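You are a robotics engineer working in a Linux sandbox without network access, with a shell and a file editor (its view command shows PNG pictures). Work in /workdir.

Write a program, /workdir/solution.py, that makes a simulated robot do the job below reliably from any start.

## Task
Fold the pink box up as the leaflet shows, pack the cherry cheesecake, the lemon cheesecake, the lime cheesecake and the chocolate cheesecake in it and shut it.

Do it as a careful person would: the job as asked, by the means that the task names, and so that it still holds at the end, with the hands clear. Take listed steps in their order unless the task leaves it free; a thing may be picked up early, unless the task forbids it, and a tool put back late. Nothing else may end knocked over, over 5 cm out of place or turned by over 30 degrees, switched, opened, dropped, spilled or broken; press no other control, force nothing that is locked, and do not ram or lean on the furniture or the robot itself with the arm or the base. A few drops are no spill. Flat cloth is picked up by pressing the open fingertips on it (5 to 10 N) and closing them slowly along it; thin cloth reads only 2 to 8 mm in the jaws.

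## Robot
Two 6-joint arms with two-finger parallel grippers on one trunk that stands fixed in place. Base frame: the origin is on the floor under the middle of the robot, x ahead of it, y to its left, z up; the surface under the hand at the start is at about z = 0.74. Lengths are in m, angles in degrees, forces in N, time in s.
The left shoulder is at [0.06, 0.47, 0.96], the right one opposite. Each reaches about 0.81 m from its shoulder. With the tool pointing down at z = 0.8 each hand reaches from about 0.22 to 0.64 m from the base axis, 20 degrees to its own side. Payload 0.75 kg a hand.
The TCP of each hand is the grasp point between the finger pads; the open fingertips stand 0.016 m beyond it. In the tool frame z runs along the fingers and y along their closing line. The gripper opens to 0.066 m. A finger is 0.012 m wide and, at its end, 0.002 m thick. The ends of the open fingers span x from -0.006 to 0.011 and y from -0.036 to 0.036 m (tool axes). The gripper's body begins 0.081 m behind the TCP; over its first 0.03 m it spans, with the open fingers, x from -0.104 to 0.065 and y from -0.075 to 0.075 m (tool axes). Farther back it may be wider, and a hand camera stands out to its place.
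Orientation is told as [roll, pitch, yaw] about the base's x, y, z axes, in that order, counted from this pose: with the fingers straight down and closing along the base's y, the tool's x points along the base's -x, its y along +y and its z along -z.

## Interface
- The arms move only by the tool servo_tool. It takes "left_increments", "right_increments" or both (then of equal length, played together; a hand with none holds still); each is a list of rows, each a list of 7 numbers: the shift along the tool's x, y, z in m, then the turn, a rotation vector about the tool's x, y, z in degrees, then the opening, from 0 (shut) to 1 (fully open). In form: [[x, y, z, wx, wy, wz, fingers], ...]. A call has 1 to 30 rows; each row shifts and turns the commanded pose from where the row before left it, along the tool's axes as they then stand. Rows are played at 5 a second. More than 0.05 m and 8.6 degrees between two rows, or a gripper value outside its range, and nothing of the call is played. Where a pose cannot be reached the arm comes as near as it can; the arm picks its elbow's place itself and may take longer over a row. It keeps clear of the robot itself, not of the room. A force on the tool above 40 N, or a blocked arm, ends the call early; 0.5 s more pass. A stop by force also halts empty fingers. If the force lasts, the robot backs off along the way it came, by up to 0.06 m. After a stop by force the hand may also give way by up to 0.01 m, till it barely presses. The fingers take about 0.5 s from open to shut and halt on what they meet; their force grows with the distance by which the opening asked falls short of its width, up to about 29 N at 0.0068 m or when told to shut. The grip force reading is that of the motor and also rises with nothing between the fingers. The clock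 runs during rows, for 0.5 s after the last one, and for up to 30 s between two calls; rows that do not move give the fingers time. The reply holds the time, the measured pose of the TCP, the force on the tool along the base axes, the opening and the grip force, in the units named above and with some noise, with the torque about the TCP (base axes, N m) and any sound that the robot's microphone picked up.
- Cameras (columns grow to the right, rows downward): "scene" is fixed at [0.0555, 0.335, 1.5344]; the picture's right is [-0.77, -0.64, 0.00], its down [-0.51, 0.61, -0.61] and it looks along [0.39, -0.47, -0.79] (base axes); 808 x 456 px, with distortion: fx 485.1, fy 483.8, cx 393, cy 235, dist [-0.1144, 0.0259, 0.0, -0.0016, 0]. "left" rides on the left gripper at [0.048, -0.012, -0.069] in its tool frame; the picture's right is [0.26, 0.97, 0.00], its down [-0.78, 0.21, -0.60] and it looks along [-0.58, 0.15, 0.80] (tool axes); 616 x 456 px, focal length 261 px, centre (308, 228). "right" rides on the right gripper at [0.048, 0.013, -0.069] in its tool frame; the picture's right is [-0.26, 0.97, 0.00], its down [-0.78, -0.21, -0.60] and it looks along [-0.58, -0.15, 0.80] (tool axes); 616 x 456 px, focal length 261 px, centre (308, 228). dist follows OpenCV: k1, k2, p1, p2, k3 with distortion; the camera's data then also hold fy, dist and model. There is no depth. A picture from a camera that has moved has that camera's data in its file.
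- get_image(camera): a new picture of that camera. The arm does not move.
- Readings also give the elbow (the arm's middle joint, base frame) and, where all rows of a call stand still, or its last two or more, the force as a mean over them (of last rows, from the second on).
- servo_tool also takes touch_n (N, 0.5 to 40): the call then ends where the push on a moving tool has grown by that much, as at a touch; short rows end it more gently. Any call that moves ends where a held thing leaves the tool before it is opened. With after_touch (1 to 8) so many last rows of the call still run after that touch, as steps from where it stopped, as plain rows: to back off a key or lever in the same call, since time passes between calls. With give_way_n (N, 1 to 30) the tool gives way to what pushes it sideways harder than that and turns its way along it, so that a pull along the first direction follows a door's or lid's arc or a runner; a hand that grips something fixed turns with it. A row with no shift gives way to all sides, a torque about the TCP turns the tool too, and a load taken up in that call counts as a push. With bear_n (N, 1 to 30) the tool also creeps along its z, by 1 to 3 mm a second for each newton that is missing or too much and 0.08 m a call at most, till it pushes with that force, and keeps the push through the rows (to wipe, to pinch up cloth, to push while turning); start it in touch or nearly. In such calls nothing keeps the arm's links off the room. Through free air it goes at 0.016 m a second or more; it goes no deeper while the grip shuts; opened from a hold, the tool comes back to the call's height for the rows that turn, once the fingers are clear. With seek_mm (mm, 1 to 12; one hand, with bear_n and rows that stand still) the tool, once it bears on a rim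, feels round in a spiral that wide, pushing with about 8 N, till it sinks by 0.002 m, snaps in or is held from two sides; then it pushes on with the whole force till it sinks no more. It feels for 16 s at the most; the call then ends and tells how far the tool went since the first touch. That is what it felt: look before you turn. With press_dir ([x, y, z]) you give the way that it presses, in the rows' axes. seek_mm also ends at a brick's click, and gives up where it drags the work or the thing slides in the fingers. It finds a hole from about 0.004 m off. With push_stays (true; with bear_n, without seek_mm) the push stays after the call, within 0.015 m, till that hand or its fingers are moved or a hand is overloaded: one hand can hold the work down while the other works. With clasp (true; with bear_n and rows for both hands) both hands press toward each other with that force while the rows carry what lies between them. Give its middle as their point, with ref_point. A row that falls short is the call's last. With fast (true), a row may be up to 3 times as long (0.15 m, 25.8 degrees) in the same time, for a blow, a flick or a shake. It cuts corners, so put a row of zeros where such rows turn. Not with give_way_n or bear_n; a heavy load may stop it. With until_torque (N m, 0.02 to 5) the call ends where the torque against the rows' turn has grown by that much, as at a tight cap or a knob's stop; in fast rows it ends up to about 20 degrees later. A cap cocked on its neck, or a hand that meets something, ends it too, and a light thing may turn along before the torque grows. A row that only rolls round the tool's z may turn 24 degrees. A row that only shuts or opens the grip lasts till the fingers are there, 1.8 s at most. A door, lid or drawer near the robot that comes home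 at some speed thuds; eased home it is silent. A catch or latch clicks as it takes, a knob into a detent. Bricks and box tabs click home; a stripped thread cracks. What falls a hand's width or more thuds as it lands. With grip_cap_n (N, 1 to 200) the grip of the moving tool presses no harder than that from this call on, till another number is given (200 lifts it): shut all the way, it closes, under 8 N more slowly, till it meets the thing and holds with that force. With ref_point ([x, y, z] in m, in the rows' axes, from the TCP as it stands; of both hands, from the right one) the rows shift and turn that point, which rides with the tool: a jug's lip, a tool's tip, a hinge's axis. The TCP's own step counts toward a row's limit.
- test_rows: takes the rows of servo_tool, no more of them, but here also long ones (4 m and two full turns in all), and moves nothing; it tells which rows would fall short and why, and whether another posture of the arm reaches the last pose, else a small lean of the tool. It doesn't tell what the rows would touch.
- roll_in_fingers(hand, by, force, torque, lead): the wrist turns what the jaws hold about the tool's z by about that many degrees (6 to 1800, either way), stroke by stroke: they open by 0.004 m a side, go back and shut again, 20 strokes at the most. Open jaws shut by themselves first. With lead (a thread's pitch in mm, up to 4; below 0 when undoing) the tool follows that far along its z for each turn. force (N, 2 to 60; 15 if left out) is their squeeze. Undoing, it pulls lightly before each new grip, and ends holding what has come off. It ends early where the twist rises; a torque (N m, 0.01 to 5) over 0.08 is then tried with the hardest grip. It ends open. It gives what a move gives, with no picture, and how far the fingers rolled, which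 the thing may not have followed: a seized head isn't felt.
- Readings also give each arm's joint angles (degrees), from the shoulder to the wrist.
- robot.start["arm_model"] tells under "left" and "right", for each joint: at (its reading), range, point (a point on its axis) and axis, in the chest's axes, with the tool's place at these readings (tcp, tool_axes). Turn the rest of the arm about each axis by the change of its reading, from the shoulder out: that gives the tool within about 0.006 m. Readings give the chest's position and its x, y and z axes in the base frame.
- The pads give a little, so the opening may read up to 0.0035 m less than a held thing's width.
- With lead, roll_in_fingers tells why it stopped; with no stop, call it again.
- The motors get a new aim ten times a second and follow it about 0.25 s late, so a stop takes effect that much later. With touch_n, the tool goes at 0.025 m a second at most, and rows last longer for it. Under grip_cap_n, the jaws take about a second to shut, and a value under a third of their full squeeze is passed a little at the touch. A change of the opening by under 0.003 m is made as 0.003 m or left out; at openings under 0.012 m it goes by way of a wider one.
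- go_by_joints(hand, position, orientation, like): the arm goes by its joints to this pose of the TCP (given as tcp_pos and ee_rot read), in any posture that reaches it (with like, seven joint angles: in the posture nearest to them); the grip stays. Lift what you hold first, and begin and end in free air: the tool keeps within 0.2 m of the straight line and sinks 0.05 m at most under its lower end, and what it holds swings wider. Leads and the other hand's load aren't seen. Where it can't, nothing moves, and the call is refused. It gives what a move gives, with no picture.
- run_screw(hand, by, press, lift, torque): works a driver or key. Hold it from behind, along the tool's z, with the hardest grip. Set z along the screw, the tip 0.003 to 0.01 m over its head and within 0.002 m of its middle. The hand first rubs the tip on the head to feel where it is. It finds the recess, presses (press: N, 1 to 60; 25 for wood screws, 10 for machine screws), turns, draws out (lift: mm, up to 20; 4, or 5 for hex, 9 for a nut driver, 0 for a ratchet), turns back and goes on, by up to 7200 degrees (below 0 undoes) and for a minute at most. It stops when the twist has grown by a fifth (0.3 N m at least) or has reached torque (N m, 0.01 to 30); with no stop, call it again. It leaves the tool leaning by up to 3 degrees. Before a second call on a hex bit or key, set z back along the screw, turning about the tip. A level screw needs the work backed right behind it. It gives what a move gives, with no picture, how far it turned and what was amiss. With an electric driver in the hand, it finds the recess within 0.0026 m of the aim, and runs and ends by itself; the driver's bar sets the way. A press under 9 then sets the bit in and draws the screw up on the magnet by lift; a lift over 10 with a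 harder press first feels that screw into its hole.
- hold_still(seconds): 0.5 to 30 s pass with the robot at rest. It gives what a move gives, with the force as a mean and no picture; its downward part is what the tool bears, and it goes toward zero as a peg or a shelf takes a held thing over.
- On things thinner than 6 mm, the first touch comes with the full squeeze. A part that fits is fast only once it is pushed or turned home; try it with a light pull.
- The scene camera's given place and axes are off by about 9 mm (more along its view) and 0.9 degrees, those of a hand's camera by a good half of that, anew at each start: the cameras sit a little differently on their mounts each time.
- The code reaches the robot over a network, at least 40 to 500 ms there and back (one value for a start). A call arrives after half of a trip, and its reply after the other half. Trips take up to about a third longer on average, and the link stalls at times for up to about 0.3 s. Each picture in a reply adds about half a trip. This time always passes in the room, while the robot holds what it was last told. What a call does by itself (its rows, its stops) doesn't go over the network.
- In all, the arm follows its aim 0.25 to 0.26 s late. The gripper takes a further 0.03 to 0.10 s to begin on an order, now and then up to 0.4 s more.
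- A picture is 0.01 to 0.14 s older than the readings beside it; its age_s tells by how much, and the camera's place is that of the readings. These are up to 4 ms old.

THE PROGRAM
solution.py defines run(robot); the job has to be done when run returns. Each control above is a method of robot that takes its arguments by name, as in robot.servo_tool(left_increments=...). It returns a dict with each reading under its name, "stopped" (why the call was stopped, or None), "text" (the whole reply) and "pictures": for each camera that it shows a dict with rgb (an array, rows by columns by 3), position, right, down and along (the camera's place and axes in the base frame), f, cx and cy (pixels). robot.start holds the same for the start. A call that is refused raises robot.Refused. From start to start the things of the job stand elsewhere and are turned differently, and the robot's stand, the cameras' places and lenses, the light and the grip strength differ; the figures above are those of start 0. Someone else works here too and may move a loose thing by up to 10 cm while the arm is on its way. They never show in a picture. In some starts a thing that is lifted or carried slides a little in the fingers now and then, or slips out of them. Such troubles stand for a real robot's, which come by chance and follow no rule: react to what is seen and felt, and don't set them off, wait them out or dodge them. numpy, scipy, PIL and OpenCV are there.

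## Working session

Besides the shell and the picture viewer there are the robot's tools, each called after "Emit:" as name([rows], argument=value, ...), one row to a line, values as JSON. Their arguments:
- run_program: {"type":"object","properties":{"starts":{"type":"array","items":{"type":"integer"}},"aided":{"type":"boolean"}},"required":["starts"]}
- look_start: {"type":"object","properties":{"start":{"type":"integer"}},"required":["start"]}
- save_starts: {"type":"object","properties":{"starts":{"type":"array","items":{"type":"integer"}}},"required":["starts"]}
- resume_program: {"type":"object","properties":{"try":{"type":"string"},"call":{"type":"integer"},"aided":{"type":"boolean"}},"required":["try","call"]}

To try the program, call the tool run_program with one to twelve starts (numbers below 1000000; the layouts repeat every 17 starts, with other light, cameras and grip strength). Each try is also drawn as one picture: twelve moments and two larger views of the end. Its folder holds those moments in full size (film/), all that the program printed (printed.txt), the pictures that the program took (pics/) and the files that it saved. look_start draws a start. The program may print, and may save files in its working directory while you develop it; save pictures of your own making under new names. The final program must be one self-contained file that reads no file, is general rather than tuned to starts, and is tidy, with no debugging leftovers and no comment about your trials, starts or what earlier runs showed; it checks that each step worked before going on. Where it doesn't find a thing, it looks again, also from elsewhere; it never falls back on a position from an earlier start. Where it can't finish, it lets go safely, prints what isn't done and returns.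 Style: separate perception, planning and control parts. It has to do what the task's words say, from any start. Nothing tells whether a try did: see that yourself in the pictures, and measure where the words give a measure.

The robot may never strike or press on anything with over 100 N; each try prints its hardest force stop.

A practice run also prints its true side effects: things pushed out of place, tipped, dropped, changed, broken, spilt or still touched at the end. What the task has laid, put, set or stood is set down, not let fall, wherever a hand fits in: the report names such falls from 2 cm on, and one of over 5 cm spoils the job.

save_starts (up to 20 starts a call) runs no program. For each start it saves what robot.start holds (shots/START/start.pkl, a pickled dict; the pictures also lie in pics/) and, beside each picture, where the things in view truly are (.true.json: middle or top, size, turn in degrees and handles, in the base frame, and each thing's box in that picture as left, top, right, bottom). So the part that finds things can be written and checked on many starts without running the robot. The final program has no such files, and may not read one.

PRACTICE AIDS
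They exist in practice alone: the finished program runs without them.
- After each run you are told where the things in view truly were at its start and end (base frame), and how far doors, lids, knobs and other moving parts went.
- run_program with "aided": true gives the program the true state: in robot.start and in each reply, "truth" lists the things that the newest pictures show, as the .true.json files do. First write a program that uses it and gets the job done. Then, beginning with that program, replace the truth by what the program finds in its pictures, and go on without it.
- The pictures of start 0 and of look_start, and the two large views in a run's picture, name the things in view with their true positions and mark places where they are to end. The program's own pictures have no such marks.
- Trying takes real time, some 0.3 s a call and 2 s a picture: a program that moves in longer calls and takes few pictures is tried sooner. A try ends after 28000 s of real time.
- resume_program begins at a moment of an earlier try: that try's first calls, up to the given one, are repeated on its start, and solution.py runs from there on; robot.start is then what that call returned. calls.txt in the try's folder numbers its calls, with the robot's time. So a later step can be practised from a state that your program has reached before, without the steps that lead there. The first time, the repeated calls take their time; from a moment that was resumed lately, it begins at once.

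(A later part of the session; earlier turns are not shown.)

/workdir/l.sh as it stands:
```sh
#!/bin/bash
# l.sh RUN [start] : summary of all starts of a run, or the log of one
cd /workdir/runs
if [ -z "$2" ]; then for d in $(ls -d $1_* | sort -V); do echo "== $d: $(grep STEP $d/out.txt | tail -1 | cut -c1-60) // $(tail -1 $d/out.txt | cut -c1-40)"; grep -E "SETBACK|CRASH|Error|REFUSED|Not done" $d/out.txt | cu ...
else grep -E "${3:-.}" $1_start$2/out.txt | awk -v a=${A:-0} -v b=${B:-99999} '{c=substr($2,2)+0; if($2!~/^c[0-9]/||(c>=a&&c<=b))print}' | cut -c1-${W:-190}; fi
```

Emit:
run_program(starts=[0,4,5,10,12,15,2,8], aided=true)

```text
start 0: the program ran to its end; ended at 630 s after 270 calls; force stops 1, the hardest at 40 N; side effects: cake box front is still touched; cake box inner is still touched; picture: runs/051_start0/film.png
truly, at the start (base frame, m): pink box middle [0.458, -0.188, 0.741], turned 162.0 degrees; cherry cheesecake middle [0.305, 0.167, 0.762], turned -110.0 degrees; pink box inside top [0.457, -0.19, 0.743], turned 162.0 degrees; lemon cheesecake middle [0.381, 0.141, 0.762], turned -60.0 degrees; lime cheesecake middle [0.456, 0.114, 0.762], turned -10.0 degrees; chocolate cheesecake middle [0.532, 0.087, 0.762], turned 40.0 degrees; cake board middle [0.418, 0.127, 0.745], turned -110.0 degrees; pink box right side middle [0.357, -0.155, 0.741], turned to -0.0 degrees (shut 90.0, open 0.0); pink box right back ear middle [0.325, -0.253, 0.741], turned to 0.0 degrees (shut 90.0, open 0.0); pink box back wall middle [0.425, -0.287, 0.741], turned to -0.0 degrees (shut 90.0, open 0.0); pink box right front ear middle [0.39, -0.055, 0.741], turned to -0.0 degrees (shut 90.0, open 0.0); pink box front wall middle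 [0.491, -0.09, 0.741], turned to -0.0 degrees (shut 90.0, open 0.0); pink box inner wall middle [0.508, -0.037, 0.741], turned to 0.0 degrees (shut 90.0, open 0.0); pink box right lid wing middle [0.302, -0.353, 0.741], turned to 0.0 degrees (shut 90.0, open 0.0); pink box wall top middle [0.499, -0.063, 0.741], turned to -0.0 degrees (shut 90.0, open 0.0); pink box lid middle [0.394, -0.38, 0.741], turned to 0.0 degrees (shut 90.0, open 0.0)
truly, at the end (base frame, m): pink box middle [0.36, -0.118, 0.741], turned -175.0 degrees; pink box inside top [0.36, -0.12, 0.743], turned -175.0 degrees; lime cheesecake middle [0.456, 0.114, 0.762], turned -10.0 degrees; chocolate cheesecake middle [0.532, 0.087, 0.762], turned 40.0 degrees; pink box wall top middle [0.354, -0.041, 0.79], turned to 96.9 degrees (shut 90.0, open 0.0); pink box front wall middle [0.353, -0.038, 0.766], turned to 88.7 degrees (shut 90.0, open 0.0); pink box inner wall middle [0.355, -0.054, 0.767], turned to 62.3 degrees (shut 90.0, open 0.0); pink box left back ear middle [0.42, -0.189, 0.766], turned to 89.3 degrees (shut 90.0, open 0.0); pink box right back ear middle [0.313, -0.197, 0.765], turned to 91.1 degrees (shut 90.0, open 0.0); pink box back wall middle [0.368, -0.221, 0.741], turned to 0.0 degrees (shut 90.0, open 0.0); pink box left side middle [0.441, -0.111, 0.766], turned to 90.1 degrees (shut 90.0, open 0.0); pink box right side middle [0.279, -0.124, 0.766], turned to 91.5 degrees (shut 90.0, open 0.0); pink box lid middle [0.376, -0.319, 0.741], turned to -0.0 degrees (shut 90.0, open 0.0); pink box left lid wing middle [0.472, -0.315, 0.742], turned to 0.1 degrees (shut 90.0, open 0.0); pink box right lid wing middle [0.281, -0.33, 0.742], turned to 0.1 degrees (shut 90.0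, open 0.0); cake board middle [0.418, 0.127, 0.745], turned -110.0 degrees
truly, parts that move: pink box right side turns from 90 (shut) to 0 (open) degrees: -0 at the start, -0 to 148.3 on the way, 91.5 at the end; pink box right back ear turns from 90 (shut) to 0 (open) degrees: 0 at the start, -26.9 to 156 on the way, 91.1 at the end; pink box back wall turns from 90 (shut) to 0 (open) degrees: -0 at the start, -1.3 to 0.2 on the way, 0 at the end; pink box right front ear turns from 90 (shut) to 0 (open) degrees: -0 at the start, -26.6 to 151.7 on the way, 89.6 at the end; pink box front wall turns from 90 (shut) to 0 (open) degrees: -0 at the start, -2.1 to 90.6 on the way, 88.7 at the end; pink box inner wall turns from 90 (shut) to 0 (open) degrees: 0 at the start, 0 to 62.3 on the way, 62.3 at the end; pink box right lid wing turns from 90 (shut) to 0 (open) degrees: 0 at the start, 0 to 0.2 on the way, 0.1 at the end; pink box wall top turns from 90 (shut) to 0 (open) degrees: -0 at the start, -0.4 to 98.2 on the way, 96.9 at the end

start 4: the program ran to its end; ended at 642 s after 347 calls; force stops 0; side effects: cake box front is still touched; cake box inner is still touched; picture: runs/051_start4/film.png
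truly, at the start (base frame, m): pink box middle [0.416, -0.178, 0.741], turned -168.0 degrees; cherry cheesecake middle [0.618, 0.057, 0.762], turned 82.0 degrees; pink box inside top [0.417, -0.18, 0.743], turned -168.0 degrees; lemon cheesecake middle [0.539, 0.069, 0.762], turned 132.0 degrees; lime cheesecake middle [0.459, 0.08, 0.762], turned -178.0 degrees; chocolate cheesecake middle [0.38, 0.091, 0.762], turned -128.0 degrees; pink box right side middle [0.313, -0.2, 0.741], turned to -0.0 degrees (shut 90.0, open 0.0); pink box inner wall middle [0.383, -0.022, 0.741], turned to 0.0 degrees (shut 90.0, open 0.0); pink box right back ear middle [0.334, -0.301, 0.741], turned to 0.0 degrees (shut 90.0, open 0.0); cake board middle [0.499, 0.074, 0.745], turned 82.0 degrees; pink box back wall middle [0.438, -0.279, 0.741], turned to -0.0 degrees (shut 90.0, open 0.0); pink box wall top middle [0.389, -0.049, 0.741], turned to -0.0 degrees (shut 90.0, open 0.0); pink box right front ear middle [0.291, -0.097, 0.741], turned to -0.0 degrees (shut 90.0, open 0.0); pink box front wall middle [0.395, -0.076, 0.741], turned to -0.0 degrees (shut 90.0, open 0.0); pink box left side middle [0.52, -0.156, 0.741], turned to -0.0 degrees (shut 90.0, open 0.0); pink box right lid wing middle [0.365, -0.399, 0.741], turned to 0.0 degrees (shut 90.0, open 0.0)
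truly, at the end (base frame, m): pink box middle [0.366, -0.119, 0.746], turned -175.0 degrees; cherry cheesecake middle [0.618, 0.057, 0.762], turned 82.0 degrees; lemon cheesecake middle [0.539, 0.069, 0.762], turned 132.0 degrees; lime cheesecake middle [0.459, 0.08, 0.762], turned -178.0 degrees; chocolate cheesecake middle [0.38, 0.091, 0.762], turned -128.0 degrees; pink box inner wall middle [0.36, -0.044, 0.769], turned to 110.1 degrees (shut 90.0, open 0.0); pink box front wall middle [0.36, -0.038, 0.766], turned to 90.0 degrees (shut 90.0, open 0.0); pink box wall top middle [0.36, -0.04, 0.792], turned to 70.0 degrees (shut 90.0, open 0.0); pink box left front ear middle [0.413, -0.037, 0.767], turned to 89.6 degrees (shut 90.0, open 0.0); pink box right front ear middle [0.307, -0.046, 0.767], turned to 89.6 degrees (shut 90.0, open 0.0); pink box left side middle [0.448, -0.11, 0.771], turned to 88.3 degrees (shut 90.0, open 0.0); pink box left back ear middle [0.427, -0.188, 0.776], turned to 88.9 degrees (shut 90.0, open 0.0); pink box right side middle [0.284, -0.124, 0.771], turned to 88.5 degrees (shut 90.0, open 0.0); pink box right back ear middle [0.318, -0.197, 0.776], turned to 90.3 degrees (shut 90.0, open 0.0); pink box back wall middle [0.375, -0.222, 0.752], turned to -2.3 degrees (shut 90.0, open 0.0); cake board middle [0.499, 0.074, 0.745], turned 82.0 degrees
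truly, parts that move: pink box right side turns from 90 (shut) to 0 (open) degrees: -0 at the start, -0 to 149.9 on the way, 88.5 at the end; pink box inner wall turns from 90 (shut) to 0 (open) degrees: 0 at the start, -0.1 to 129.9 on the way, 110.1 at the end; pink box right back ear turns from 90 (shut) to 0 (open) degrees: 0 at the start, -32.2 to 156 on the way, 90.3 at the end; pink box back wall turns from 90 (shut) to 0 (open) degrees: -0 at the start, -2.8 to 0.3 on the way, -2.3 at the end; pink box wall top turns from 90 (shut) to 0 (open) degrees: -0 at the start, -0.4 to 70.8 on the way, 70 at the end; pink box right front ear turns from 90 (shut) to 0 (open) degrees: -0 at the start, -31.9 to 151 on the way, 89.6 at the end; pink box front wall turns from 90 (shut) to 0 (open) degrees: -0 at the start, -1.3 to 90.5 on the way, 90 at the end; pink box left side turns from 90 (shut) to 0 (open) degrees: -0 at the start, -0 to 145.7 on the way, 88.3 at the end

start 5: the program ran to its end; ended at 160 s after 90 calls; force stops 2, the hardest at 40 N; side effects: none; picture: runs/051_start5/film.png
truly, at the start (base frame, m): pink box middle [0.499, -0.268, 0.742], turned -176.0 degrees; cherry cheesecake middle [0.295, 0.059, 0.762], turned -99.0 degrees; pink box inside top [0.5, -0.27, 0.743], turned -176.0 degrees; lemon cheesecake middle [0.374, 0.046, 0.762], turned -49.0 degrees; lime cheesecake middle [0.453, 0.034, 0.762], turned 1.0 degrees; chocolate cheesecake middle [0.532, 0.021, 0.762], turned 51.0 degrees; cake board middle [0.413, 0.04, 0.745], turned -99.0 degrees; pink box right side middle [0.394, -0.276, 0.742], turned to -0.0 degrees (shut 90.0, open 0.0); pink box right front ear middle [0.386, -0.172, 0.742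], turned to -0.0 degrees (shut 90.0, open 0.0); pink box front wall middle [0.492, -0.165, 0.742], turned to -0.0 degrees (shut 90.0, open 0.0); pink box right back ear middle [0.402, -0.379, 0.741], turned to 0.0 degrees (shut 90.0, open 0.0); pink box wall top middle [0.489, -0.137, 0.741], turned to 0.0 degrees (shut 90.0, open 0.0); pink box inner wall middle [0.487, -0.109, 0.741], turned to 0.0 degrees (shut 90.0, open 0.0); pink box back wall middle [0.507, -0.372, 0.742], turned to 0.0 degrees (shut 90.0, open 0.0); pink box left side middle [0.605, -0.26, 0.742], turned to -0.0 degrees (shut 90.0, open 0.0); pink box left front ear middle [0.597, -0.156, 0.742], turned to -0.0 degrees (shut 90.0, open 0.0)
truly, at the end (base frame, m): pink box middle [0.369, -0.236, 0.741], turned -170.0 degrees; cherry cheesecake middle [0.295, 0.059, 0.762], turned -99.0 degrees; pink box inside top [0.369, -0.238, 0.743], turned -170.0 degrees; lemon cheesecake middle [0.374, 0.046, 0.762], turned -49.0 degrees; lime cheesecake middle [0.453, 0.034, 0.762], turned 1.0 degrees; chocolate cheesecake middle [0.532, 0.021, 0.762], turned 51.0 degrees; pink box left side middle [0.454, -0.222, 0.766], turned to 79.2 degrees (shut 90.0, open 0.0); pink box left front ear middle [0.437, -0.118, 0.766], turned to -0.3 degrees (shut 90.0, open 0.0); pink box left back ear middle [0.471, -0.323, 0.766], turned to -0.4 degrees (shut 90.0, open 0.0); pink box front wall middle [0.352, -0.134, 0.742], turned to 0.4 degrees (shut 90.0, open 0.0); pink box back wall middle [0.386, -0.338, 0.742], turned to 0.0 degrees (shut 90.0, open 0.0); pink box wall top middle [0.347, -0.106, 0.742], turned to -0.1 degrees (shut 90.0, open 0.0); pink box inner wall middle [0.342, -0.079, 0.742],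 turned to -0.0 degrees (shut 90.0, open 0.0); pink box right side middle [0.264, -0.254, 0.742], turned to 0.4 degrees (shut 90.0, open 0.0); pink box left lid wing middle [0.498, -0.422, 0.742], turned to 0.1 degrees (shut 90.0, open 0.0); pink box right front ear middle [0.247, -0.15, 0.742], turned to 0.4 degrees (shut 90.0, open 0.0)
truly, parts that move: pink box right side turns from 90 (shut) to 0 (open) degrees: -0 at the start, -0 to 0.4 on the way, 0.4 at the end; pink box right front ear turns from 90 (shut) to 0 (open) degrees: -0 at the start, -0 to 0.5 on the way, 0.4 at the end; pink box front wall turns from 90 (shut) to 0 (open) degrees: -0 at the start, -0 to 0.6 on the way, 0.4 at the end; pink box right back ear turns from 90 (shut) to 0 (open) degrees: 0 at the start, 0 to 0.5 on the way, 0.4 at the end; pink box wall top turns from 90 (shut) to 0 (open) degrees: 0 at the start, -0.1 to 0 on the way, -0.1 at the end; pink box inner wall turns from 90 (shut) to 0 (open) degrees: 0 at the start, 0 to 0 on the way, -0 at the end; pink box back wall turns from 90 (shut) to 0 (open) degrees: 0 at the start, 0 to 0.1 on the way, 0 at the end; pink box left side turns from 90 (shut) to 0 (open) degrees: -0 at the start, -0 to 143 on the way, 79.2 at the end

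start 10: the program ran to its end; ended at 125 s after 75 calls; force stops 2, the hardest at 40 N; side effects: none; picture: runs/051_start10/film.png
truly, at the start (base frame, m): pink box middle [0.397, -0.239, 0.741], turned 168.0 degrees; cherry cheesecake middle [0.517, 0.116, 0.762], turned 114.0 degrees; pink box inside top [0.397, -0.241, 0.743], turned 168.0 degrees; lemon cheesecake middle [0.443, 0.084, 0.762], turned 164.0 degrees; lime cheesecake middle [0.37, 0.051, 0.762], turned -146.0 degrees; chocolate cheesecake middle [0.297, 0.019, 0.762], turned -96.0 degrees; pink box back wall middle [0.375, -0.341, 0.741], turned to -0.0 degrees (shut 90.0, open 0.0); pink box left back ear middle [0.479, -0.362, 0.741], turned to 0.0 degrees (shut 90.0, open 0.0); pink box left side middle [0.501, -0.261, 0.741], turned to -0.0 degrees (shut 90.0, open 0.0); pink box lid middle [0.355, -0.437, 0.741], turned to 0.0 degrees (shut 90.0, open 0.0); pink box left lid wing middle [0.448, -0.46, 0.741], turned to 0.0 degrees (shut 90.0, open 0.0); pink box right back ear middle [0.272, -0.318, 0.741], turned to 0.0 degrees (shut 90.0, open 0.0); pink box right side middle [0.293, -0.217, 0.741], turned to -0.0 degrees (shut 90.0, open 0.0); pink box front wall middle [0.419, -0.138, 0.741], turned to -0.0 degrees (shut 90.0, open 0.0); pink box left front ear middle [0.523, -0.159, 0.741], turned to -0.0 degrees (shut 90.0, open 0.0); pink box right lid wing middle [0.26, -0.42, 0.741], turned to 0.0 degrees (shut 90.0, open 0.0)
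truly, at the end (base frame, m): pink box middle [0.341, -0.231, 0.742], turned 171.0 degrees; cherry cheesecake middle [0.517, 0.116, 0.762], turned 114.0 degrees; pink box inside top [0.341, -0.232, 0.743], turned 171.0 degrees; lemon cheesecake middle [0.443, 0.084, 0.762], turned 164.0 degrees; lime cheesecake middle [0.37, 0.051, 0.762], turned -146.0 degrees; chocolate cheesecake middle [0.297, 0.019, 0.762], turned -96.0 degrees; pink box left side middle [0.426, -0.244, 0.766], turned to 78.6 degrees (shut 90.0, open 0.0); pink box left front ear middle [0.442, -0.14, 0.766], turned to 0.4 degrees (shut 90.0, open 0.0); pink box left back ear middle [0.411, -0.346, 0.766], turned to 0.5 degrees (shut 90.0, open 0.0); pink box front wall middle [0.356, -0.128, 0.742], turned to 0.2 degrees (shut 90.0, open 0.0); pink box back wall middle [0.325, -0.333, 0.742], turned to -0.0 degrees (shut 90.0, open 0.0); pink box wall top middle [0.36, -0.101, 0.742], turned to -0.1 degrees (shut 90.0, open 0.0); pink box inner wall middle [0.365, -0.073, 0.742], turned to -0.0 degrees (shut 90.0, open 0.0); pink box right side middle [0.236, -0.215, 0.742], turned to 0.3 degrees (shut 90.0, open 0.0); pink box right front ear middle [0.252, -0.111, 0.742], turned to 0.2 degrees (shut 90.0, open 0.0); pink box right back ear middle [0.221, -0.317, 0.742], turned to 0.3 degrees (shut 90.0, open 0.0)
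truly, parts that move: pink box back wall turns from 90 (shut) to 0 (open) degrees: -0 at the start, -0 to 0.2 on the way, -0 at the end; pink box left back ear turns from 90 (shut) to 0 (open) degrees: 0 at the start, -12.7 to 0.5 on the way, 0.5 at the end; pink box left side turns from 90 (shut) to 0 (open) degrees: -0 at the start, -0 to 142.7 on the way, 78.6 at the end; pink box lid turns from 90 (shut) to 0 (open) degrees: 0 at the start, -0.1 to 0 on the way, -0 at the end; pink box left lid wing turns from 90 (shut) to 0 (open) degrees: 0 at the start, 0 to 0.2 on the way, 0.2 at the end; pink box right back ear turns from 90 (shut) to 0 (open) degrees: 0 at the start, 0 to 0.4 on the way, 0.3 at the end; pink box right side turns from 90 (shut) to 0 (open) degrees: -0 at the start, -0 to 0.3 on the way, 0.3 at the end; pink box front wall turns from 90 (shut) to 0 (open) degrees: -0 at the start, -0 to 0.3 on the way, 0.2 at the end

start 12: the program ran to its end; ended at 304 s after 168 calls; force stops 2, the hardest at 42 N; side effects: none; picture: runs/051_start12/film.png
truly, at the start (base frame, m): pink box middle [0.522, -0.201, 0.741], turned 168.0 degrees; cherry cheesecake middle [0.381, 0.143, 0.762], turned -97.0 degrees; pink box inside top [0.521, -0.203, 0.743], turned 168.0 degrees; lemon cheesecake middle [0.46, 0.134, 0.762], turned -47.0 degrees; pink box right side middle [0.418, -0.18, 0.741], turned to -0.0 degrees (shut 90.0, open 0.0); pink box right front ear middle [0.439, -0.077, 0.741], turned to -0.0 degrees (shut 90.0, open 0.0); pink box right back ear middle [0.397, -0.281, 0.741], turned to 0.0 degrees (shut 90.0, open 0.0); pink box front wall middle [0.543, -0.1, 0.741], turned to -0.0 degrees (shut 90.0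, open 0.0); pink box back wall middle [0.501, -0.303, 0.741], turned to -0.0 degrees (shut 90.0, open 0.0); pink box wall top middle [0.548, -0.072, 0.741], turned to -0.0 degrees (shut 90.0, open 0.0); pink box inner wall middle [0.554, -0.045, 0.741], turned to 0.0 degrees (shut 90.0, open 0.0); pink box right lid wing middle [0.387, -0.383, 0.741], turned to 0.0 degrees (shut 90.0, open 0.0); pink box left side middle [0.626, -0.223, 0.741], turned to -0.0 degrees (shut 90.0, open 0.0); pink box lid middle [0.481, -0.399, 0.741], turned to 0.0 degrees (shut 90.0, open 0.0); pink box left front ear middle [0.647, -0.12, 0.741], turned to -0.0 degrees (shut 90.0, open 0.0); pink box left back ear middle [0.605, -0.324, 0.741], turned to 0.0 degrees (shut 90.0, open 0.0)
truly, at the end (base frame, m): pink box middle [0.384, -0.181, 0.741], turned 174.0 degrees; cherry cheesecake middle [0.381, 0.143, 0.762], turned -97.0 degrees; pink box inside top [0.383, -0.183, 0.743], turned 174.0 degrees; lemon cheesecake middle [0.46, 0.134, 0.762], turned -47.0 degrees; lime cheesecake middle [0.54, 0.125, 0.762], turned 3.0 degrees; chocolate cheesecake middle [0.619, 0.116, 0.762], turned 53.0 degrees; pink box left side middle [0.466, -0.189, 0.766], turned to 86.1 degrees (shut 90.0, open 0.0); pink box left front ear middle [0.481, -0.086, 0.766], turned to -8.2 degrees (shut 90.0, open 0.0); pink box left back ear middle [0.46, -0.292, 0.766], turned to -8.4 degrees (shut 90.0, open 0.0); pink box front wall middle [0.394, -0.078, 0.742], turned to 0.3 degrees (shut 90.0, open 0.0); pink box back wall middle [0.373, -0.284, 0.742], turned to 0.0 degrees (shut 90.0, open 0.0); pink box right side middle [0.298, -0.172, 0.766], turned to 79.3 degrees (shut 90.0, open 0.0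); pink box wall top middle [0.397, -0.05, 0.742], turned to -0.1 degrees (shut 90.0, open 0.0); pink box inner wall middle [0.4, -0.023, 0.742], turned to -0.0 degrees (shut 90.0, open 0.0); pink box right front ear middle [0.304, -0.068, 0.765], turned to -10.0 degrees (shut 90.0, open 0.0); pink box right back ear middle [0.283, -0.274, 0.765], turned to -10.1 degrees (shut 90.0, open 0.0)
truly, parts that move: pink box right side turns from 90 (shut) to 0 (open) degrees: -0 at the start, -0 to 146.9 on the way, 79.3 at the end; pink box right front ear turns from 90 (shut) to 0 (open) degrees: -0 at the start, -27.9 to 0.6 on the way, -10 at the end; pink box right back ear turns from 90 (shut) to 0 (open) degrees: 0 at the start, -27.9 to 0.5 on the way, -10.1 at the end; pink box front wall turns from 90 (shut) to 0 (open) degrees: -0 at the start, -0 to 0.4 on the way, 0.3 at the end; pink box back wall turns from 90 (shut) to 0 (open) degrees: -0 at the start, -0 to 0.2 on the way, 0 at the end; pink box wall top turns from 90 (shut) to 0 (open) degrees: -0 at the start, -0.1 to -0 on the way, -0.1 at the end; pink box inner wall turns from 90 (shut) to 0 (open) degrees: 0 at the start, 0 to 0 on the way, -0 at the end; pink box right lid wing turns from 90 (shut) to 0 (open) degrees: 0 at the start, 0 to 0 on the way, 0 at the end

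start 15: the program ran to its end; ended at 116 s after 65 calls; force stops 2, the hardest at 40 N; side effects: none; picture: runs/051_start15/film.png
truly, at the start (base frame, m): pink box middle [0.42, -0.208, 0.741], turned -155.0 degrees; cherry cheesecake middle [0.296, 0.058, 0.762], turned -85.0 degrees; pink box inside top [0.421, -0.21, 0.743], turned -155.0 degrees; lemon cheesecake middle [0.376, 0.065, 0.762], turned -35.0 degrees; lime cheesecake middle [0.456, 0.071, 0.762], turned 15.0 degrees; chocolate cheesecake middle [0.536, 0.077, 0.762], turned 65.0 degrees; cake board middle [0.416, 0.068, 0.745], turned -85.0 degrees; pink box inner wall middle [0.353, -0.064, 0.741], turned to 0.0 degrees (shut 90.0, open 0.0); pink box wall top middle [0.365, -0.089, 0.741], turned to -0.0 degrees (shut 90.0, open 0.0); pink box right side middle [0.324, -0.253, 0.741], turned to -0.0 degrees (shut 90.0, open 0.0); pink box right back ear middle [0.367, -0.347, 0.741], turned to 0.0 degrees (shut 90.0, open 0.0); pink box back wall middle [0.464, -0.302, 0.741], turned to -0.0 degrees (shut 90.0, open 0.0); pink box left front ear middle [0.472, -0.068, 0.741], turned to -0.0 degrees (shut 90.0, open 0.0); pink box front wall middle [0.376, -0.114, 0.741], turned to -0.0 degrees (shut 90.0, open 0.0); pink box right front ear middle [0.28, -0.158, 0.741], turned to -0.0 degrees (shut 90.0, open 0.0); pink box left side middle [0.516, -0.163, 0.741], turned to -0.0 degrees (shut 90.0, open 0.0)
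truly, at the end (base frame, m): pink box middle [0.451, -0.199, 0.741], turned -160.0 degrees; cherry cheesecake middle [0.296, 0.058, 0.762], turned -85.0 degrees; pink box inside top [0.452, -0.201, 0.743], turned -160.0 degrees; lemon cheesecake middle [0.376, 0.065, 0.762], turned -35.0 degrees; lime cheesecake middle [0.456, 0.071, 0.762], turned 15.0 degrees; chocolate cheesecake middle [0.536, 0.077, 0.762], turned 65.0 degrees; pink box right side middle [0.365, -0.231, 0.764], turned to 63.6 degrees (shut 90.0, open 0.0); pink box right back ear middle [0.4, -0.328, 0.763], turned to 0.1 degrees (shut 90.0, open 0.0); pink box right front ear middle [0.328, -0.132, 0.763], turned to 0.0 degrees (shut 90.0, open 0.0); pink box back wall middle [0.487, -0.296, 0.742], turned to 0.0 degrees (shut 90.0, open 0.0); pink box front wall middle [0.416, -0.101, 0.742], turned to 0.1 degrees (shut 90.0, open 0.0); pink box wall top middle [0.406, -0.075, 0.742], turned to -0.1 degrees (shut 90.0, open 0.0); pink box inner wall middle [0.397, -0.05, 0.742], turned to -0.0 degrees (shut 90.0, open 0.0); pink box right lid wing middle [0.432, -0.425, 0.742], turned to 0.0 degrees (shut 90.0, open 0.0); pink box left side middle [0.551, -0.162, 0.742], turned to 0.2 degrees (shut 90.0, open 0.0); pink box lid middle [0.521, -0.389, 0.742], turned to -0.0 degrees (shut 90.0, open 0.0)
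truly, parts that move: pink box inner wall turns from 90 (shut) to 0 (open) degrees: 0 at the start, 0 to 0 on the way, -0 at the end; pink box wall top turns from 90 (shut) to 0 (open) degrees: -0 at the start, -0.1 to -0 on the way, -0.1 at the end; pink box right side turns from 90 (shut) to 0 (open) degrees: -0 at the start, -0 to 120.8 on the way, 63.6 at the end; pink box right back ear turns from 90 (shut) to 0 (open) degrees: 0 at the start, 0 to 0.1 on the way, 0.1 at the end; pink box back wall turns from 90 (shut) to 0 (open) degrees: -0 at the start, -0 to 0.3 on the way, 0 at the end; pink box left front ear turns from 90 (shut) to 0 (open) degrees: -0 at the start, -0 to 0.1 on the way, 0.1 at the end; pink box front wall turns from 90 (shut) to 0 (open) degrees: -0 at the start, -0 to 0.9 on the way, 0.1 at the end; pink box right front ear turns from 90 (shut) to 0 (open) degrees: -0 at the start, -0 to -0 on the way, 0 at the end

start 2: the program ran to its end; ended at 236 s after 124 calls; force stops 2, the hardest at 40 N; side effects: none; picture: runs/051_start2/film.png
truly, at the start (base frame, m): pink box middle [0.412, -0.209, 0.741], turned 155.0 degrees; cherry cheesecake middle [0.296, 0.044, 0.762], turned -84.0 degrees; pink box inside top [0.412, -0.21, 0.743], turned 155.0 degrees; lemon cheesecake middle [0.375, 0.053, 0.762], turned -34.0 degrees; lime cheesecake middle [0.455, 0.061, 0.762], turned 16.0 degrees; chocolate cheesecake middle [0.534, 0.069, 0.762], turned 66.0 degrees; pink box back wall middle [0.368, -0.303, 0.741], turned to -0.0 degrees (shut 90.0, open 0.0); pink box left side middle [0.508, -0.254, 0.741], turned to -0.0 degrees (shut 90.0, open 0.0); pink box right side middle [0.316, -0.163, 0.741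], turned to -0.0 degrees (shut 90.0, open 0.0); pink box left back ear middle [0.464, -0.347, 0.741], turned to 0.0 degrees (shut 90.0, open 0.0); pink box right back ear middle [0.273, -0.257, 0.741], turned to 0.0 degrees (shut 90.0, open 0.0); pink box front wall middle [0.457, -0.115, 0.741], turned to -0.0 degrees (shut 90.0, open 0.0); pink box wall top middle [0.469, -0.09, 0.741], turned to -0.0 degrees (shut 90.0, open 0.0); pink box lid middle [0.326, -0.392, 0.741], turned to 0.0 degrees (shut 90.0, open 0.0); pink box left front ear middle [0.553, -0.159, 0.741], turned to -0.0 degrees (shut 90.0, open 0.0); pink box right front ear middle [0.361, -0.069, 0.741], turned to -0.0 degrees (shut 90.0, open 0.0)
truly, at the end (base frame, m): pink box middle [0.398, -0.208, 0.741], turned 179.0 degrees; cherry cheesecake middle [0.296, 0.044, 0.762], turned -84.0 degrees; pink box inside top [0.398, -0.21, 0.743], turned 179.0 degrees; lemon cheesecake middle [0.375, 0.053, 0.762], turned -34.0 degrees; lime cheesecake middle [0.455, 0.061, 0.762], turned 16.0 degrees; chocolate cheesecake middle [0.534, 0.069, 0.762], turned 66.0 degrees; pink box left side middle [0.483, -0.21, 0.766], turned to 82.3 degrees (shut 90.0, open 0.0); pink box left front ear middle [0.486, -0.105, 0.765], turned to -4.4 degrees (shut 90.0, open 0.0); pink box left back ear middle [0.483, -0.313, 0.765], turned to -4.5 degrees (shut 90.0, open 0.0); pink box front wall middle [0.399, -0.104, 0.742], turned to 0.2 degrees (shut 90.0, open 0.0); pink box back wall middle [0.396, -0.312, 0.742], turned to 0.0 degrees (shut 90.0, open 0.0); pink box wall top middle [0.4, -0.077, 0.742], turned to -0.1 degrees (shut 90.0, open 0.0); pink box inner wall middle [0.4, -0.049, 0.742], turned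 to -0.0 degrees (shut 90.0, open 0.0); pink box right side middle [0.292, -0.207, 0.742], turned to 0.3 degrees (shut 90.0, open 0.0); pink box right front ear middle [0.293, -0.102, 0.742], turned to 0.3 degrees (shut 90.0, open 0.0); pink box right back ear middle [0.29, -0.31, 0.742], turned to 0.2 degrees (shut 90.0, open 0.0)
truly, parts that move: pink box back wall turns from 90 (shut) to 0 (open) degrees: -0 at the start, -0 to 0.1 on the way, 0 at the end; pink box left side turns from 90 (shut) to 0 (open) degrees: -0 at the start, -0 to 142.3 on the way, 82.3 at the end; pink box right side turns from 90 (shut) to 0 (open) degrees: -0 at the start, -0 to 0.4 on the way, 0.3 at the end; pink box left back ear turns from 90 (shut) to 0 (open) degrees: 0 at the start, -16.9 to 0.1 on the way, -4.5 at the end; pink box right back ear turns from 90 (shut) to 0 (open) degrees: 0 at the start, 0 to 0.3 on the way, 0.2 at the end; pink box front wall turns from 90 (shut) to 0 (open) degrees: -0 at the start, -0 to 0.6 on the way, 0.2 at the end; pink box wall top turns from 90 (shut) to 0 (open) degrees: -0 at the start, -0.1 to -0 on the way, -0.1 at the end; pink box lid turns from 90 (shut) to 0 (open) degrees: 0 at the start, -0.1 to 0 on the way, -0 at the end

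start 8: the program ran to its end; ended at 218 s after 128 calls; force stops 2, the hardest at 40 N; side effects: none; picture: runs/051_start8/film.png
truly, at the start (base frame, m): pink box middle [0.498, -0.206, 0.741], turned -166.0 degrees; cherry cheesecake middle [0.324, 0.104, 0.762], turned -92.0 degrees; pink box inside top [0.498, -0.207, 0.743], turned -166.0 degrees; lemon cheesecake middle [0.404, 0.1, 0.762], turned -42.0 degrees; lime cheesecake middle [0.484, 0.097, 0.762], turned 8.0 degrees; chocolate cheesecake middle [0.564, 0.093, 0.762], turned 58.0 degrees; cake board middle [0.444, 0.098, 0.745], turned -92.0 degrees; pink box right front ear middle [0.37, -0.129, 0.741], turned to -0.0 degrees (shut 90.0, open 0.0); pink box right side middle [0.395, -0.231, 0.741], turned to -0.0 degrees (shut 90.0, open 0.0); pink box inner wall middle [0.46, -0.051, 0.741], turned to 0.0 degrees (shut 90.0, open 0.0); pink box front wall middle [0.473, -0.105, 0.741], turned to -0.0 degrees (shut 90.0, open 0.0); pink box wall top middle [0.466, -0.078, 0.741], turned to -0.0 degrees (shut 90.0, open 0.0); pink box right back ear middle [0.419, -0.331, 0.741], turned to 0.0 degrees (shut 90.0, open 0.0); pink box back wall middle [0.522, -0.306, 0.741], turned to -0.0 degrees (shut 90.0, open 0.0); pink box left front ear middle [0.576, -0.078, 0.741], turned to -0.0 degrees (shut 90.0, open 0.0); pink box left side middle [0.601, -0.18, 0.741], turned to -0.0 degrees (shut 90.0, open 0.0)
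truly, at the end (base frame, m): pink box middle [0.385, -0.194, 0.741], turned -177.0 degrees; cherry cheesecake middle [0.324, 0.104, 0.762], turned -92.0 degrees; pink box inside top [0.385, -0.196, 0.743], turned -177.0 degrees; lemon cheesecake middle [0.404, 0.1, 0.762], turned -42.0 degrees; lime cheesecake middle [0.484, 0.097, 0.762], turned 8.0 degrees; chocolate cheesecake middle [0.564, 0.093, 0.762], turned 58.0 degrees; pink box left side middle [0.47, -0.189, 0.766], turned to 83.5 degrees (shut 90.0, open 0.0); pink box left front ear middle [0.465, -0.085, 0.766], turned to -3.8 degrees (shut 90.0, open 0.0); pink box left back ear middle [0.477, -0.292, 0.766], turned to -3.9 degrees (shut 90.0, open 0.0); pink box front wall middle [0.379, -0.091, 0.742], turned to 0.2 degrees (shut 90.0, open 0.0); pink box back wall middle [0.391, -0.298, 0.741], turned to -0.0 degrees (shut 90.0, open 0.0); pink box wall top middle [0.378, -0.063, 0.742], turned to -0.1 degrees (shut 90.0, open 0.0); pink box inner wall middle [0.376, -0.035, 0.742], turned to -0.1 degrees (shut 90.0, open 0.0); pink box right side middle [0.279, -0.201, 0.742], turned to 0.4 degrees (shut 90.0, open 0.0); pink box right front ear middle [0.273, -0.096, 0.742], turned to 0.5 degrees (shut 90.0, open 0.0); pink box right back ear middle [0.286, -0.304, 0.742], turned to 0.4 degrees (shut 90.0, open 0.0)
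truly, parts that move: pink box right front ear turns from 90 (shut) to 0 (open) degrees: -0 at the start, -0 to 0.6 on the way, 0.5 at the end; pink box right side turns from 90 (shut) to 0 (open) degrees: -0 at the start, -0 to 0.5 on the way, 0.4 at the end; pink box inner wall turns from 90 (shut) to 0 (open) degrees: 0 at the start, -0.1 to 0 on the way, -0.1 at the end; pink box front wall turns from 90 (shut) to 0 (open) degrees: -0 at the start, -0 to 0.8 on the way, 0.2 at the end; pink box wall top turns from 90 (shut) to 0 (open) degrees: -0 at the start, -0.1 to -0 on the way, -0.1 at the end; pink box right back ear turns from 90 (shut) to 0 (open) degrees: 0 at the start, 0 to 0.4 on the way, 0.4 at the end; pink box back wall turns from 90 (shut) to 0 (open) degrees: -0 at the start, -0.5 to 0.1 on the way, -0 at the end; pink box left front ear turns from 90 (shut) to 0 (open) degrees: -0 at the start, -18.9 to -0 on the way, -3.8 at the end
```

```bash
cd /workdir; ./l.sh 051
```

```text
== 051_start0:  587 c250 STEP roll the inner wall over the ears 07:15:38 cp //  629 c270 END 07:17:02 cpu 34
 128 c64 SETBACK raise the two sides : stopped in row 11 (right hand): the force on the tool passed its limit at 40 N (the readings are from after the stop); the commanded pose is now the me
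 629 c270 SETBACK roll the inner wall over the ears : the double wall is not between the fingers @ roll_front:2239 lock:2264
== 051_start2:   23 c12 STEP raise the two sides 07:01:43 cpu 7 //  236 c124 END 07:06:37 cpu 17
 165 c85 SETBACK raise the two sides : stopped in row 1 (right hand): the force on the tool passed its limit at 40 N (the readings are from after the stop); the commanded pose is now the mea
 236 c124 SETBACK raise the two sides : stopped in row 2 (right hand): the force on the tool passed its limit at 40 N (the readings are from after the stop); the commanded pose is now the me
== 051_start4:  579 c307 STEP roll the inner wall over the ears 07:16:21 cp //  642 c347 END 07:18:55 cpu 41
 414 c227 SETBACK fold the four ears : the box is not as it was last seen @ fold_ears:2191 twist:2168 glance:1889
 642 c347 SETBACK roll the inner wall over the ears : the tabs did not click @ roll_front:2239 lock:2276
== 051_start5:   21 c12 STEP raise the two sides 07:01:45 cpu 7 //  160 c90 END 07:04:52 cpu 14
 131 c72 SETBACK raise the two sides : stopped in row 1 (right hand): the force on the tool passed its limit at 40 N (the readings are from after the stop); the commanded pose is now the mea
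 160 c90 SETBACK raise the two sides : stopped in row 3 (right hand): the force on the tool passed its limit at 40 N (the readings are from after the stop); the commanded pose is now the mea
== 051_start8:   16 c10 STEP raise the two sides 07:01:37 cpu 6 //  218 c128 END 07:06:20 cpu 16
 196 c114 SETBACK raise the two sides : stopped in row 2 (right hand): the force on the tool passed its limit at 40 N (the readings are from after the stop); the commanded pose is now the me
 218 c128 SETBACK raise the two sides : stopped in row 2 (right hand): the force on the tool passed its limit at 40 N (the readings are from after the stop); the commanded pose is now the me
== 051_start10:   20 c12 STEP raise the two sides 07:01:13 cpu 8 //  125 c75 END 07:03:49 cpu 13
  99 c59 SETBACK raise the two sides : stopped in row 8 (right hand): the force on the tool passed its limit at 40 N (the readings are from after the stop); the commanded pose is now the mea
 125 c75 SETBACK raise the two sides : stopped in row 3 (right hand): the force on the tool passed its limit at 40 N (the readings are from after the stop); the commanded pose is now the mea
== 051_start12:   18 c10 STEP raise the two sides 07:01:43 cpu 6 //  304 c168 END 07:08:37 cpu 20
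 275 c150 SETBACK raise the two sides : stopped in row 2 (right hand): the force on the tool passed its limit at 42 N (the readings are from after the stop); the commanded pose is now the me
 304 c168 SETBACK raise the two sides : stopped in row 2 (right hand): the force on the tool passed its limit at 40 N (the readings are from after the stop); the commanded pose is now the me
== 051_start15:   21 c12 STEP raise the two sides 07:01:15 cpu 7 //  116 c65 END 07:03:40 cpu 18
  38 c21 SETBACK raise the two sides : stopped in row 5 (right hand): the force on the tool passed its limit at 40 N (the readings are from after the stop); the commanded pose is now the mea
 116 c65 SETBACK raise the two sides : stopped in row 2 (right hand): the force on the tool passed its limit at 40 N (the readings are from after the stop); the commanded pose is now the mea
```

```bash
cd /workdir; f(){ sed -E 's/crease_up\.//; s/raise_sides\.//; s/pinch\.//; s/the force on the tool passed.*//'; }; W=150 ./l.sh 051 8 "bend_panel|probe|inspect r|!|pinch.stand r" | f | cut -c6-125 | sed -n 5,48p; echo; A=250 W=150 ./l.sh 051 0 | cut -c6-; A=307 W=150 ./l.sh 051 4 | cut -c6-
```

```text
c33   see inspect r ok 178/210 s0.000 c4325 0.3s E[410 -179 196] sL8 | T[409 -178 196]
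c40     m stand r tip [-99 -1 2] err [2 -1 -1] F [2 -0 13] w66.0 sq0
c41     m stand r tip [-99 -1 2] err [-0 -0 -0] F [-3 -1 26] w66.0 sq0
c47   see inspect r ok 181/203 s0.000 c4324 0.3s E[399 -182 196] sL35 | T[396 -182 196]
c53     m stand r tip [-90 1 2] err [1 1 -0] F [2 1 9] w65.1 sq0
c54     m stand r tip [-91 1 2] err [-0 0 -0] F [-5 -2 27] w65.1 sq1
c55     m bend_panel r tip [-69 2 9] err [-4 0 -0] F [-8 -3 18] w16.5 sq2
c56       probe sL126
c57     m bend_panel r tip [-75 1 9] err [1 0 -0] F [8 3 18] w39.4 sq0
c58       probe sL81
c61   see inspect r ok 185/200 s0.000 c4089 0.5s E[390 -185 196] sL66 | T[388 -185 197]
c68     m stand r tip [-73 -0 6] err [1 -0 -0] F [-0 1 9] w66.0 sq0
c69     m stand r tip [-73 -0 6] err [0 -0 -0] F [-5 -1 27] w65.8 sq0
c70     m bend_panel r tip [-52 0 10] err [-5 0 2] F [-10 -2 17] w17.8 sq9
c71       probe sL143 bL-14 fL-14
c72     m bend_panel r tip [-59 -0 12] err [2 0 0] F [7 4 18] w44.7 sq0
c73       probe sL92
c76   see inspect r ok 179/188 s0.000 c3892 0.4s E[377 -190 198] sL81 | T[374 -191 199]
c87   see bring_box.slide_by_side.inspect r ok 188/201 s0.000 c4070 0.2s E[403 -190 181] sL80 | T[400 -192 181]
c94     m stand r tip [-68 3 6] err [2 3 0] F [5 5 11] w65.8 sq0
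c95     m stand r tip [-68 3 6] err [0 0 -0] F [-2 -2 28] w65.3 sq0
c96     m bend_panel r tip [-48 4 12] err [-7 0 5] F [-10 -4 20] w15.2 sq9
c97       probe sL145 bL-19 fL-19
c98     m bend_panel r tip [-57 3 9] err [3 0 -0] F [5 3 16] w48.8 sq0
c99       probe sL86 bL-4 fL-4
c102   see inspect r ok 161/192 s0.000 c3901 0.3s E[389 -191 183] sL85 | T[385 -194 183] OFF bL-4 fL-4
c109     m stand r tip [-69 0 6] err [1 0 0] F [5 5 7] w66.0 sq0
c110     m stand r tip [-69 0 6] err [0 -0 -0] F [-2 -1 25] w65.8 sq0
c111   ! bend_panel.play stopped in row 2 (right hand): 
c113     m bend_panel r tip [-68 -0 6] err [-0 0 -0] F [1 -2 3] w62.3 sq0
c114 SETBACK raise the two sides : stopped in row 2 (right hand): 
c118   see recover.inspect r ok 177/204 s0.000 c3983 0.5s E[388 -191 183] sL84 | T[385 -194 183] OFF bL-4 fL-4
c123     m stand r tip [-70 1 6] err [0 1 0] F [1 1 10] w66.0 sq0
c124     m stand r tip [-70 1 6] err [-0 0 -0] F [1 -1 26] w65.8 sq0
c125   ! bend_panel.play stopped in row 2 (right hand): 
c127     m bend_panel r tip [-69 1 6] err [-1 0 0] F [1 1 2] w63.8 sq0
c128 SETBACK raise the two sides : stopped in row 2 (right hand): 

c250   see raise_front.inspect l ok 186/230 s0.017 c1842 0.5s E[361 -201 183] sR85 sL84 bR89 bL93 fR89 fL88 F42 I22 | T[364 -201 184] OFF bL89 T1
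c250 STEP roll the inner wall over the ears 07:15:38 cpu 33
c251     m roll_front.travel l tip [0 -197 66] err [0 -2 -4] F [-3 4 -4] w50.0 sq0
c252   see roll_front.glance l ok 86/92 s0.000 c1667 0.2s E[359 -200 183] sR85 sL84 bR90 bL93 fR89 fL88 F41 I24 | T[364 -201 184] OFF I4 bL89 T18
c253     m roll_front.approach l tip [-1 -163 53] err [-1 -0 -1] F [3 -3 2] w50.0 sq0
c254     m roll_front l tip [1 -63 48] err [1 3 3] F [2 -4 6] w56.4 sq2
c255       probe sR84 sL83 bR91 bL89 fR95 fL96 F91 T52 I15
c256     m roll_front l tip [-1 -119 67] err [-1 0 -3] F [-4 5 -2] w55.8 sq0
c257       probe sR84 sL83 bR91 bL89 fR89 fL86 F62 T30 I5
c258     m roll_front l tip [0 -74 45] err [0 3 4] F [2 -3 7] w53.6 sq2
c259       probe sR84 sL84 bR91 bL89 fR94 fL95 F90 T55 I12
c260     m roll_front l tip [-2 -70 27] err [-2 -1 4] F [7 -19 16] w24.1 sq7
c261       probe sR92 sL90 bR91 bL89 fR91 fL90 F90 T98 I47
c262   ! roll_front.release.play stopped in row 1 (left hand): the held thing left the tool; the commanded pose is now the measured one
c265     m roll_front.release r tip [-1 8 89] err [-1 1 -0] F [-0 -0 -3] w50.0 sq0
c266       probe sR92 sL90 bR91 bL89 fR90 fL90 F89 T98 I60
c266   station ['lock'] [355 -116 183] 22 0.1s
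c267     m roll_front.draw_in l tip [-1 -155 28] err [-1 2 6] F [-4 9 0] w17.2 sq13
c268       probe sR92 sL90 bR91 bL89 fR90 fL90 F89 T97 I61
c269     m roll_front.lock l tip [-1 -72 29] err [-1 3 9] F [2 -7 7] w16.7 sq29
c270       probe sR92 sL90 bR91 bL89 fR90 fL90 F89 T97 I62
c270 SETBACK roll the inner wall over the ears : the double wall is not between the fingers @ roll_front:2239 lock:2264
c270 PRINT roll the inner wall over the ears: the double wall is not between the fingers
c270 EXIT
c270 END 07:17:02 cpu 34
c307   see raise_front.inspect l ok 176/198 s0.013 c2149 0.8s E[365 -194 183] sR84 sL84 bR91 bL89 fR88 fL85 F38 I24 | T[368 -194 184] OFF T4 I20
c307 STEP roll the inner wall over the ears 07:16:21 cpu 39
c308     m roll_front.travel l tip [0 -195 68] err [0 0 -2] F [-4 4 -3] w49.7 sq0
c309   see roll_front.glance l ok 68/76 s0.000 c1446 0.2s E[364 -195 183] sR84 sL84 bR90 bL89 fR88 fL85 F38 I23 | T[368 -194 184] OFF T4
c310     m roll_front.approach l tip [-1 -162 53] err [-1 0 -1] F [3 -6 2] w49.5 sq0
c311     m roll_front l tip [1 -64 47] err [1 2 2] F [2 -4 6] w57.1 sq1
c312       probe sR81 sL82 bR90 bL89 fR91 fL90 F90 T18 I57
c313     m roll_front l tip [2 -120 68] err [2 -0 -3] F [-3 5 -3] w56.4 sq0
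c314       probe sR81 sL82 bR90 bL89 fR88 fL84 F62 T8 I33
c315     m roll_front l tip [1 -75 42] err [1 2 1] F [3 -5 7] w54.1 sq2
c316       probe sR81 sL82 bR90 bL89 fR88 fL88 F82 T18 I73
c317     m roll_front l tip [-1 -71 24] err [-1 -2 1] F [6 -14 13] w24.7 sq5
c318       probe sR87 sL87 bR90 bL89 fR90 fL90 F90 T18 I130
c319     m roll_front.release r tip [-0 4 90] err [0 -1 1] F [0 -0 -3] w50.1 sq0
c320       probe sR87 sL87 bR90 bL89 fR90 fL90 F90 T18 I130
c320   station ['lock'] [360 -119 183] 16 0.1s
c321     m roll_front.draw_in l tip [1 -147 25] err [1 2 3] F [-4 9 -2] w15.9 sq6
c322       probe sR88 sL88 bR90 bL89 fR90 fL90 F90 T38 I126
c323     m roll_front.lock l tip [-0 -75 24] err [-0 1 4] F [6 -11 6] w10.8 sq15
c324       probe sR88 sL88 bR90 bL89 fR90 fL90 F90 T50 I124
c325     m roll_front.lock l tip [-0 -75 23] err [-0 1 3] F [3 -7 4] w14.6 sq6
c326       probe sR88 sL88 bR90 bL89 fR90 fL90 F90 T42 I125
c327     m roll_front.lock.travel r tip [-56 -21 101] err [-1 1 -4] F [-1 -0 2] w0.0 sq17
c328     m roll_front.lock r tip [-60 -86 70] err [-5 4 3] F [3 8 7] w0.0 sq17
c329       probe sR88 sL88 bR90 bL89 fR90 fL90 F90 T48 I123
c330     m roll_front.lock l tip [-3 -80 17] err [-3 -4 -3] F [4 -13 1] w14.0 sq2
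c330     m roll_front.lock r tip [-58 -86 62] err [-3 2 5] F [6 7 18] w0.0 sq17
c331       probe sR88 sL88 bR90 bL89 fR90 fL90 F90 T49 I122
c332     m roll_front.lock l tip [-3 -81 16] err [-3 -5 -4] F [5 -14 2] w8.3 sq21
c333       probe sR89 sL88 bR90 bL89 fR90 fL90 F90 T59 I120
c334     m roll_front.lock l tip [-3 -79 15] err [-3 -3 -5] F [-1 -3 0] w13.3 sq1
c334     m roll_front.lock r tip [-59 -86 61] err [-4 2 3] F [2 4 21] w0.0 sq17
c335       probe sR88 sL88 bR90 bL89 fR90 fL90 F90 T65 I111
c336     m roll_front.lock l tip [-3 -79 15] err [-3 -3 -5] F [-3 1 5] w8.6 sq22
c337       probe sR88 sL88 bR90 bL89 fR90 fL90 F90 T68 I112 B-3
c338     m roll_front.lock l tip [-3 -79 15] err [-3 -3 -5] F [3 -6 -0] w13.3 sq1
c338     m roll_front.lock r tip [-59 -87 60] err [-4 2 3] F [-1 2 27] w0.0 sq17
c339       probe sR88 sL88 bR90 bL89 fR90 fL90 F89 T71 I103
c340     m roll_front.lock l tip [-3 -79 15] err [-3 -4 -5] F [1 -1 1] w11.4 sq20
c341       probe sR88 sL88 bR90 bL89 fR90 fL90 F90 T70 I105
c342     m roll_front.lock l tip [-4 -80 15] err [-4 -4 -5] F [-0 1 1] w13.5 sq0
c342     m roll_front.lock r tip [-59 -86 60] err [-4 2 3] F [-1 2 28] w0.0 sq17
c343       probe sR88 sL88 bR90 bL89 fR90 fL90 F89 T71 I104
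c344     m roll_front.lock l tip [-4 -81 14] err [-4 -5 -6] F [3 -7 -0] w9.7 sq22
c345       probe sR88 sL88 bR90 bL89 fR90 fL90 F90 T70 I108
c346     m roll_front.lock r tip [-56 -12 114] err [-1 1 -0] F [-5 -2 -3] w0.0 sq17
c347       probe sR88 sL88 bR90 bL89 fR90 fL90 F90 T70 I110
c347 SETBACK roll the inner wall over the ears : the tabs did not click @ roll_front:2239 lock:2276
c347 PRINT roll the inner wall over the ears: the tabs did not click
c347 EXIT
c347 END 07:18:55 cpu 41
```

```bash
cd /workdir; python3 - <<'E'
import glob,cv2,numpy as np
d='runs/051_start4'
gi=[int(l.split()[0]) for l in open(d+'/calls.txt') if 'get_image' in l]
fs=[f for f in sorted(glob.glob(d+'/pics/*.png')) if not f.split('/')[-1].startswith('000')]
ims=[]
for c in (326,329,331,339):
    m=cv2.imread(fs[gi.index(c)]);m=(255*(m/255.)**.55).astype(np.uint8);m=cv2.resize(m[60:400,250:700],None,fx=1.5,fy=1.5);cv2.putText(m,str(c),(5,20),0,.7,(0,255,255),2);ims.append(m)
cv2.imwrite('tmp/m1.png',np.vstack([np.hstack(ims[:2]),np.hstack(ims[2:])]))
E
```

```text
(no output)
```

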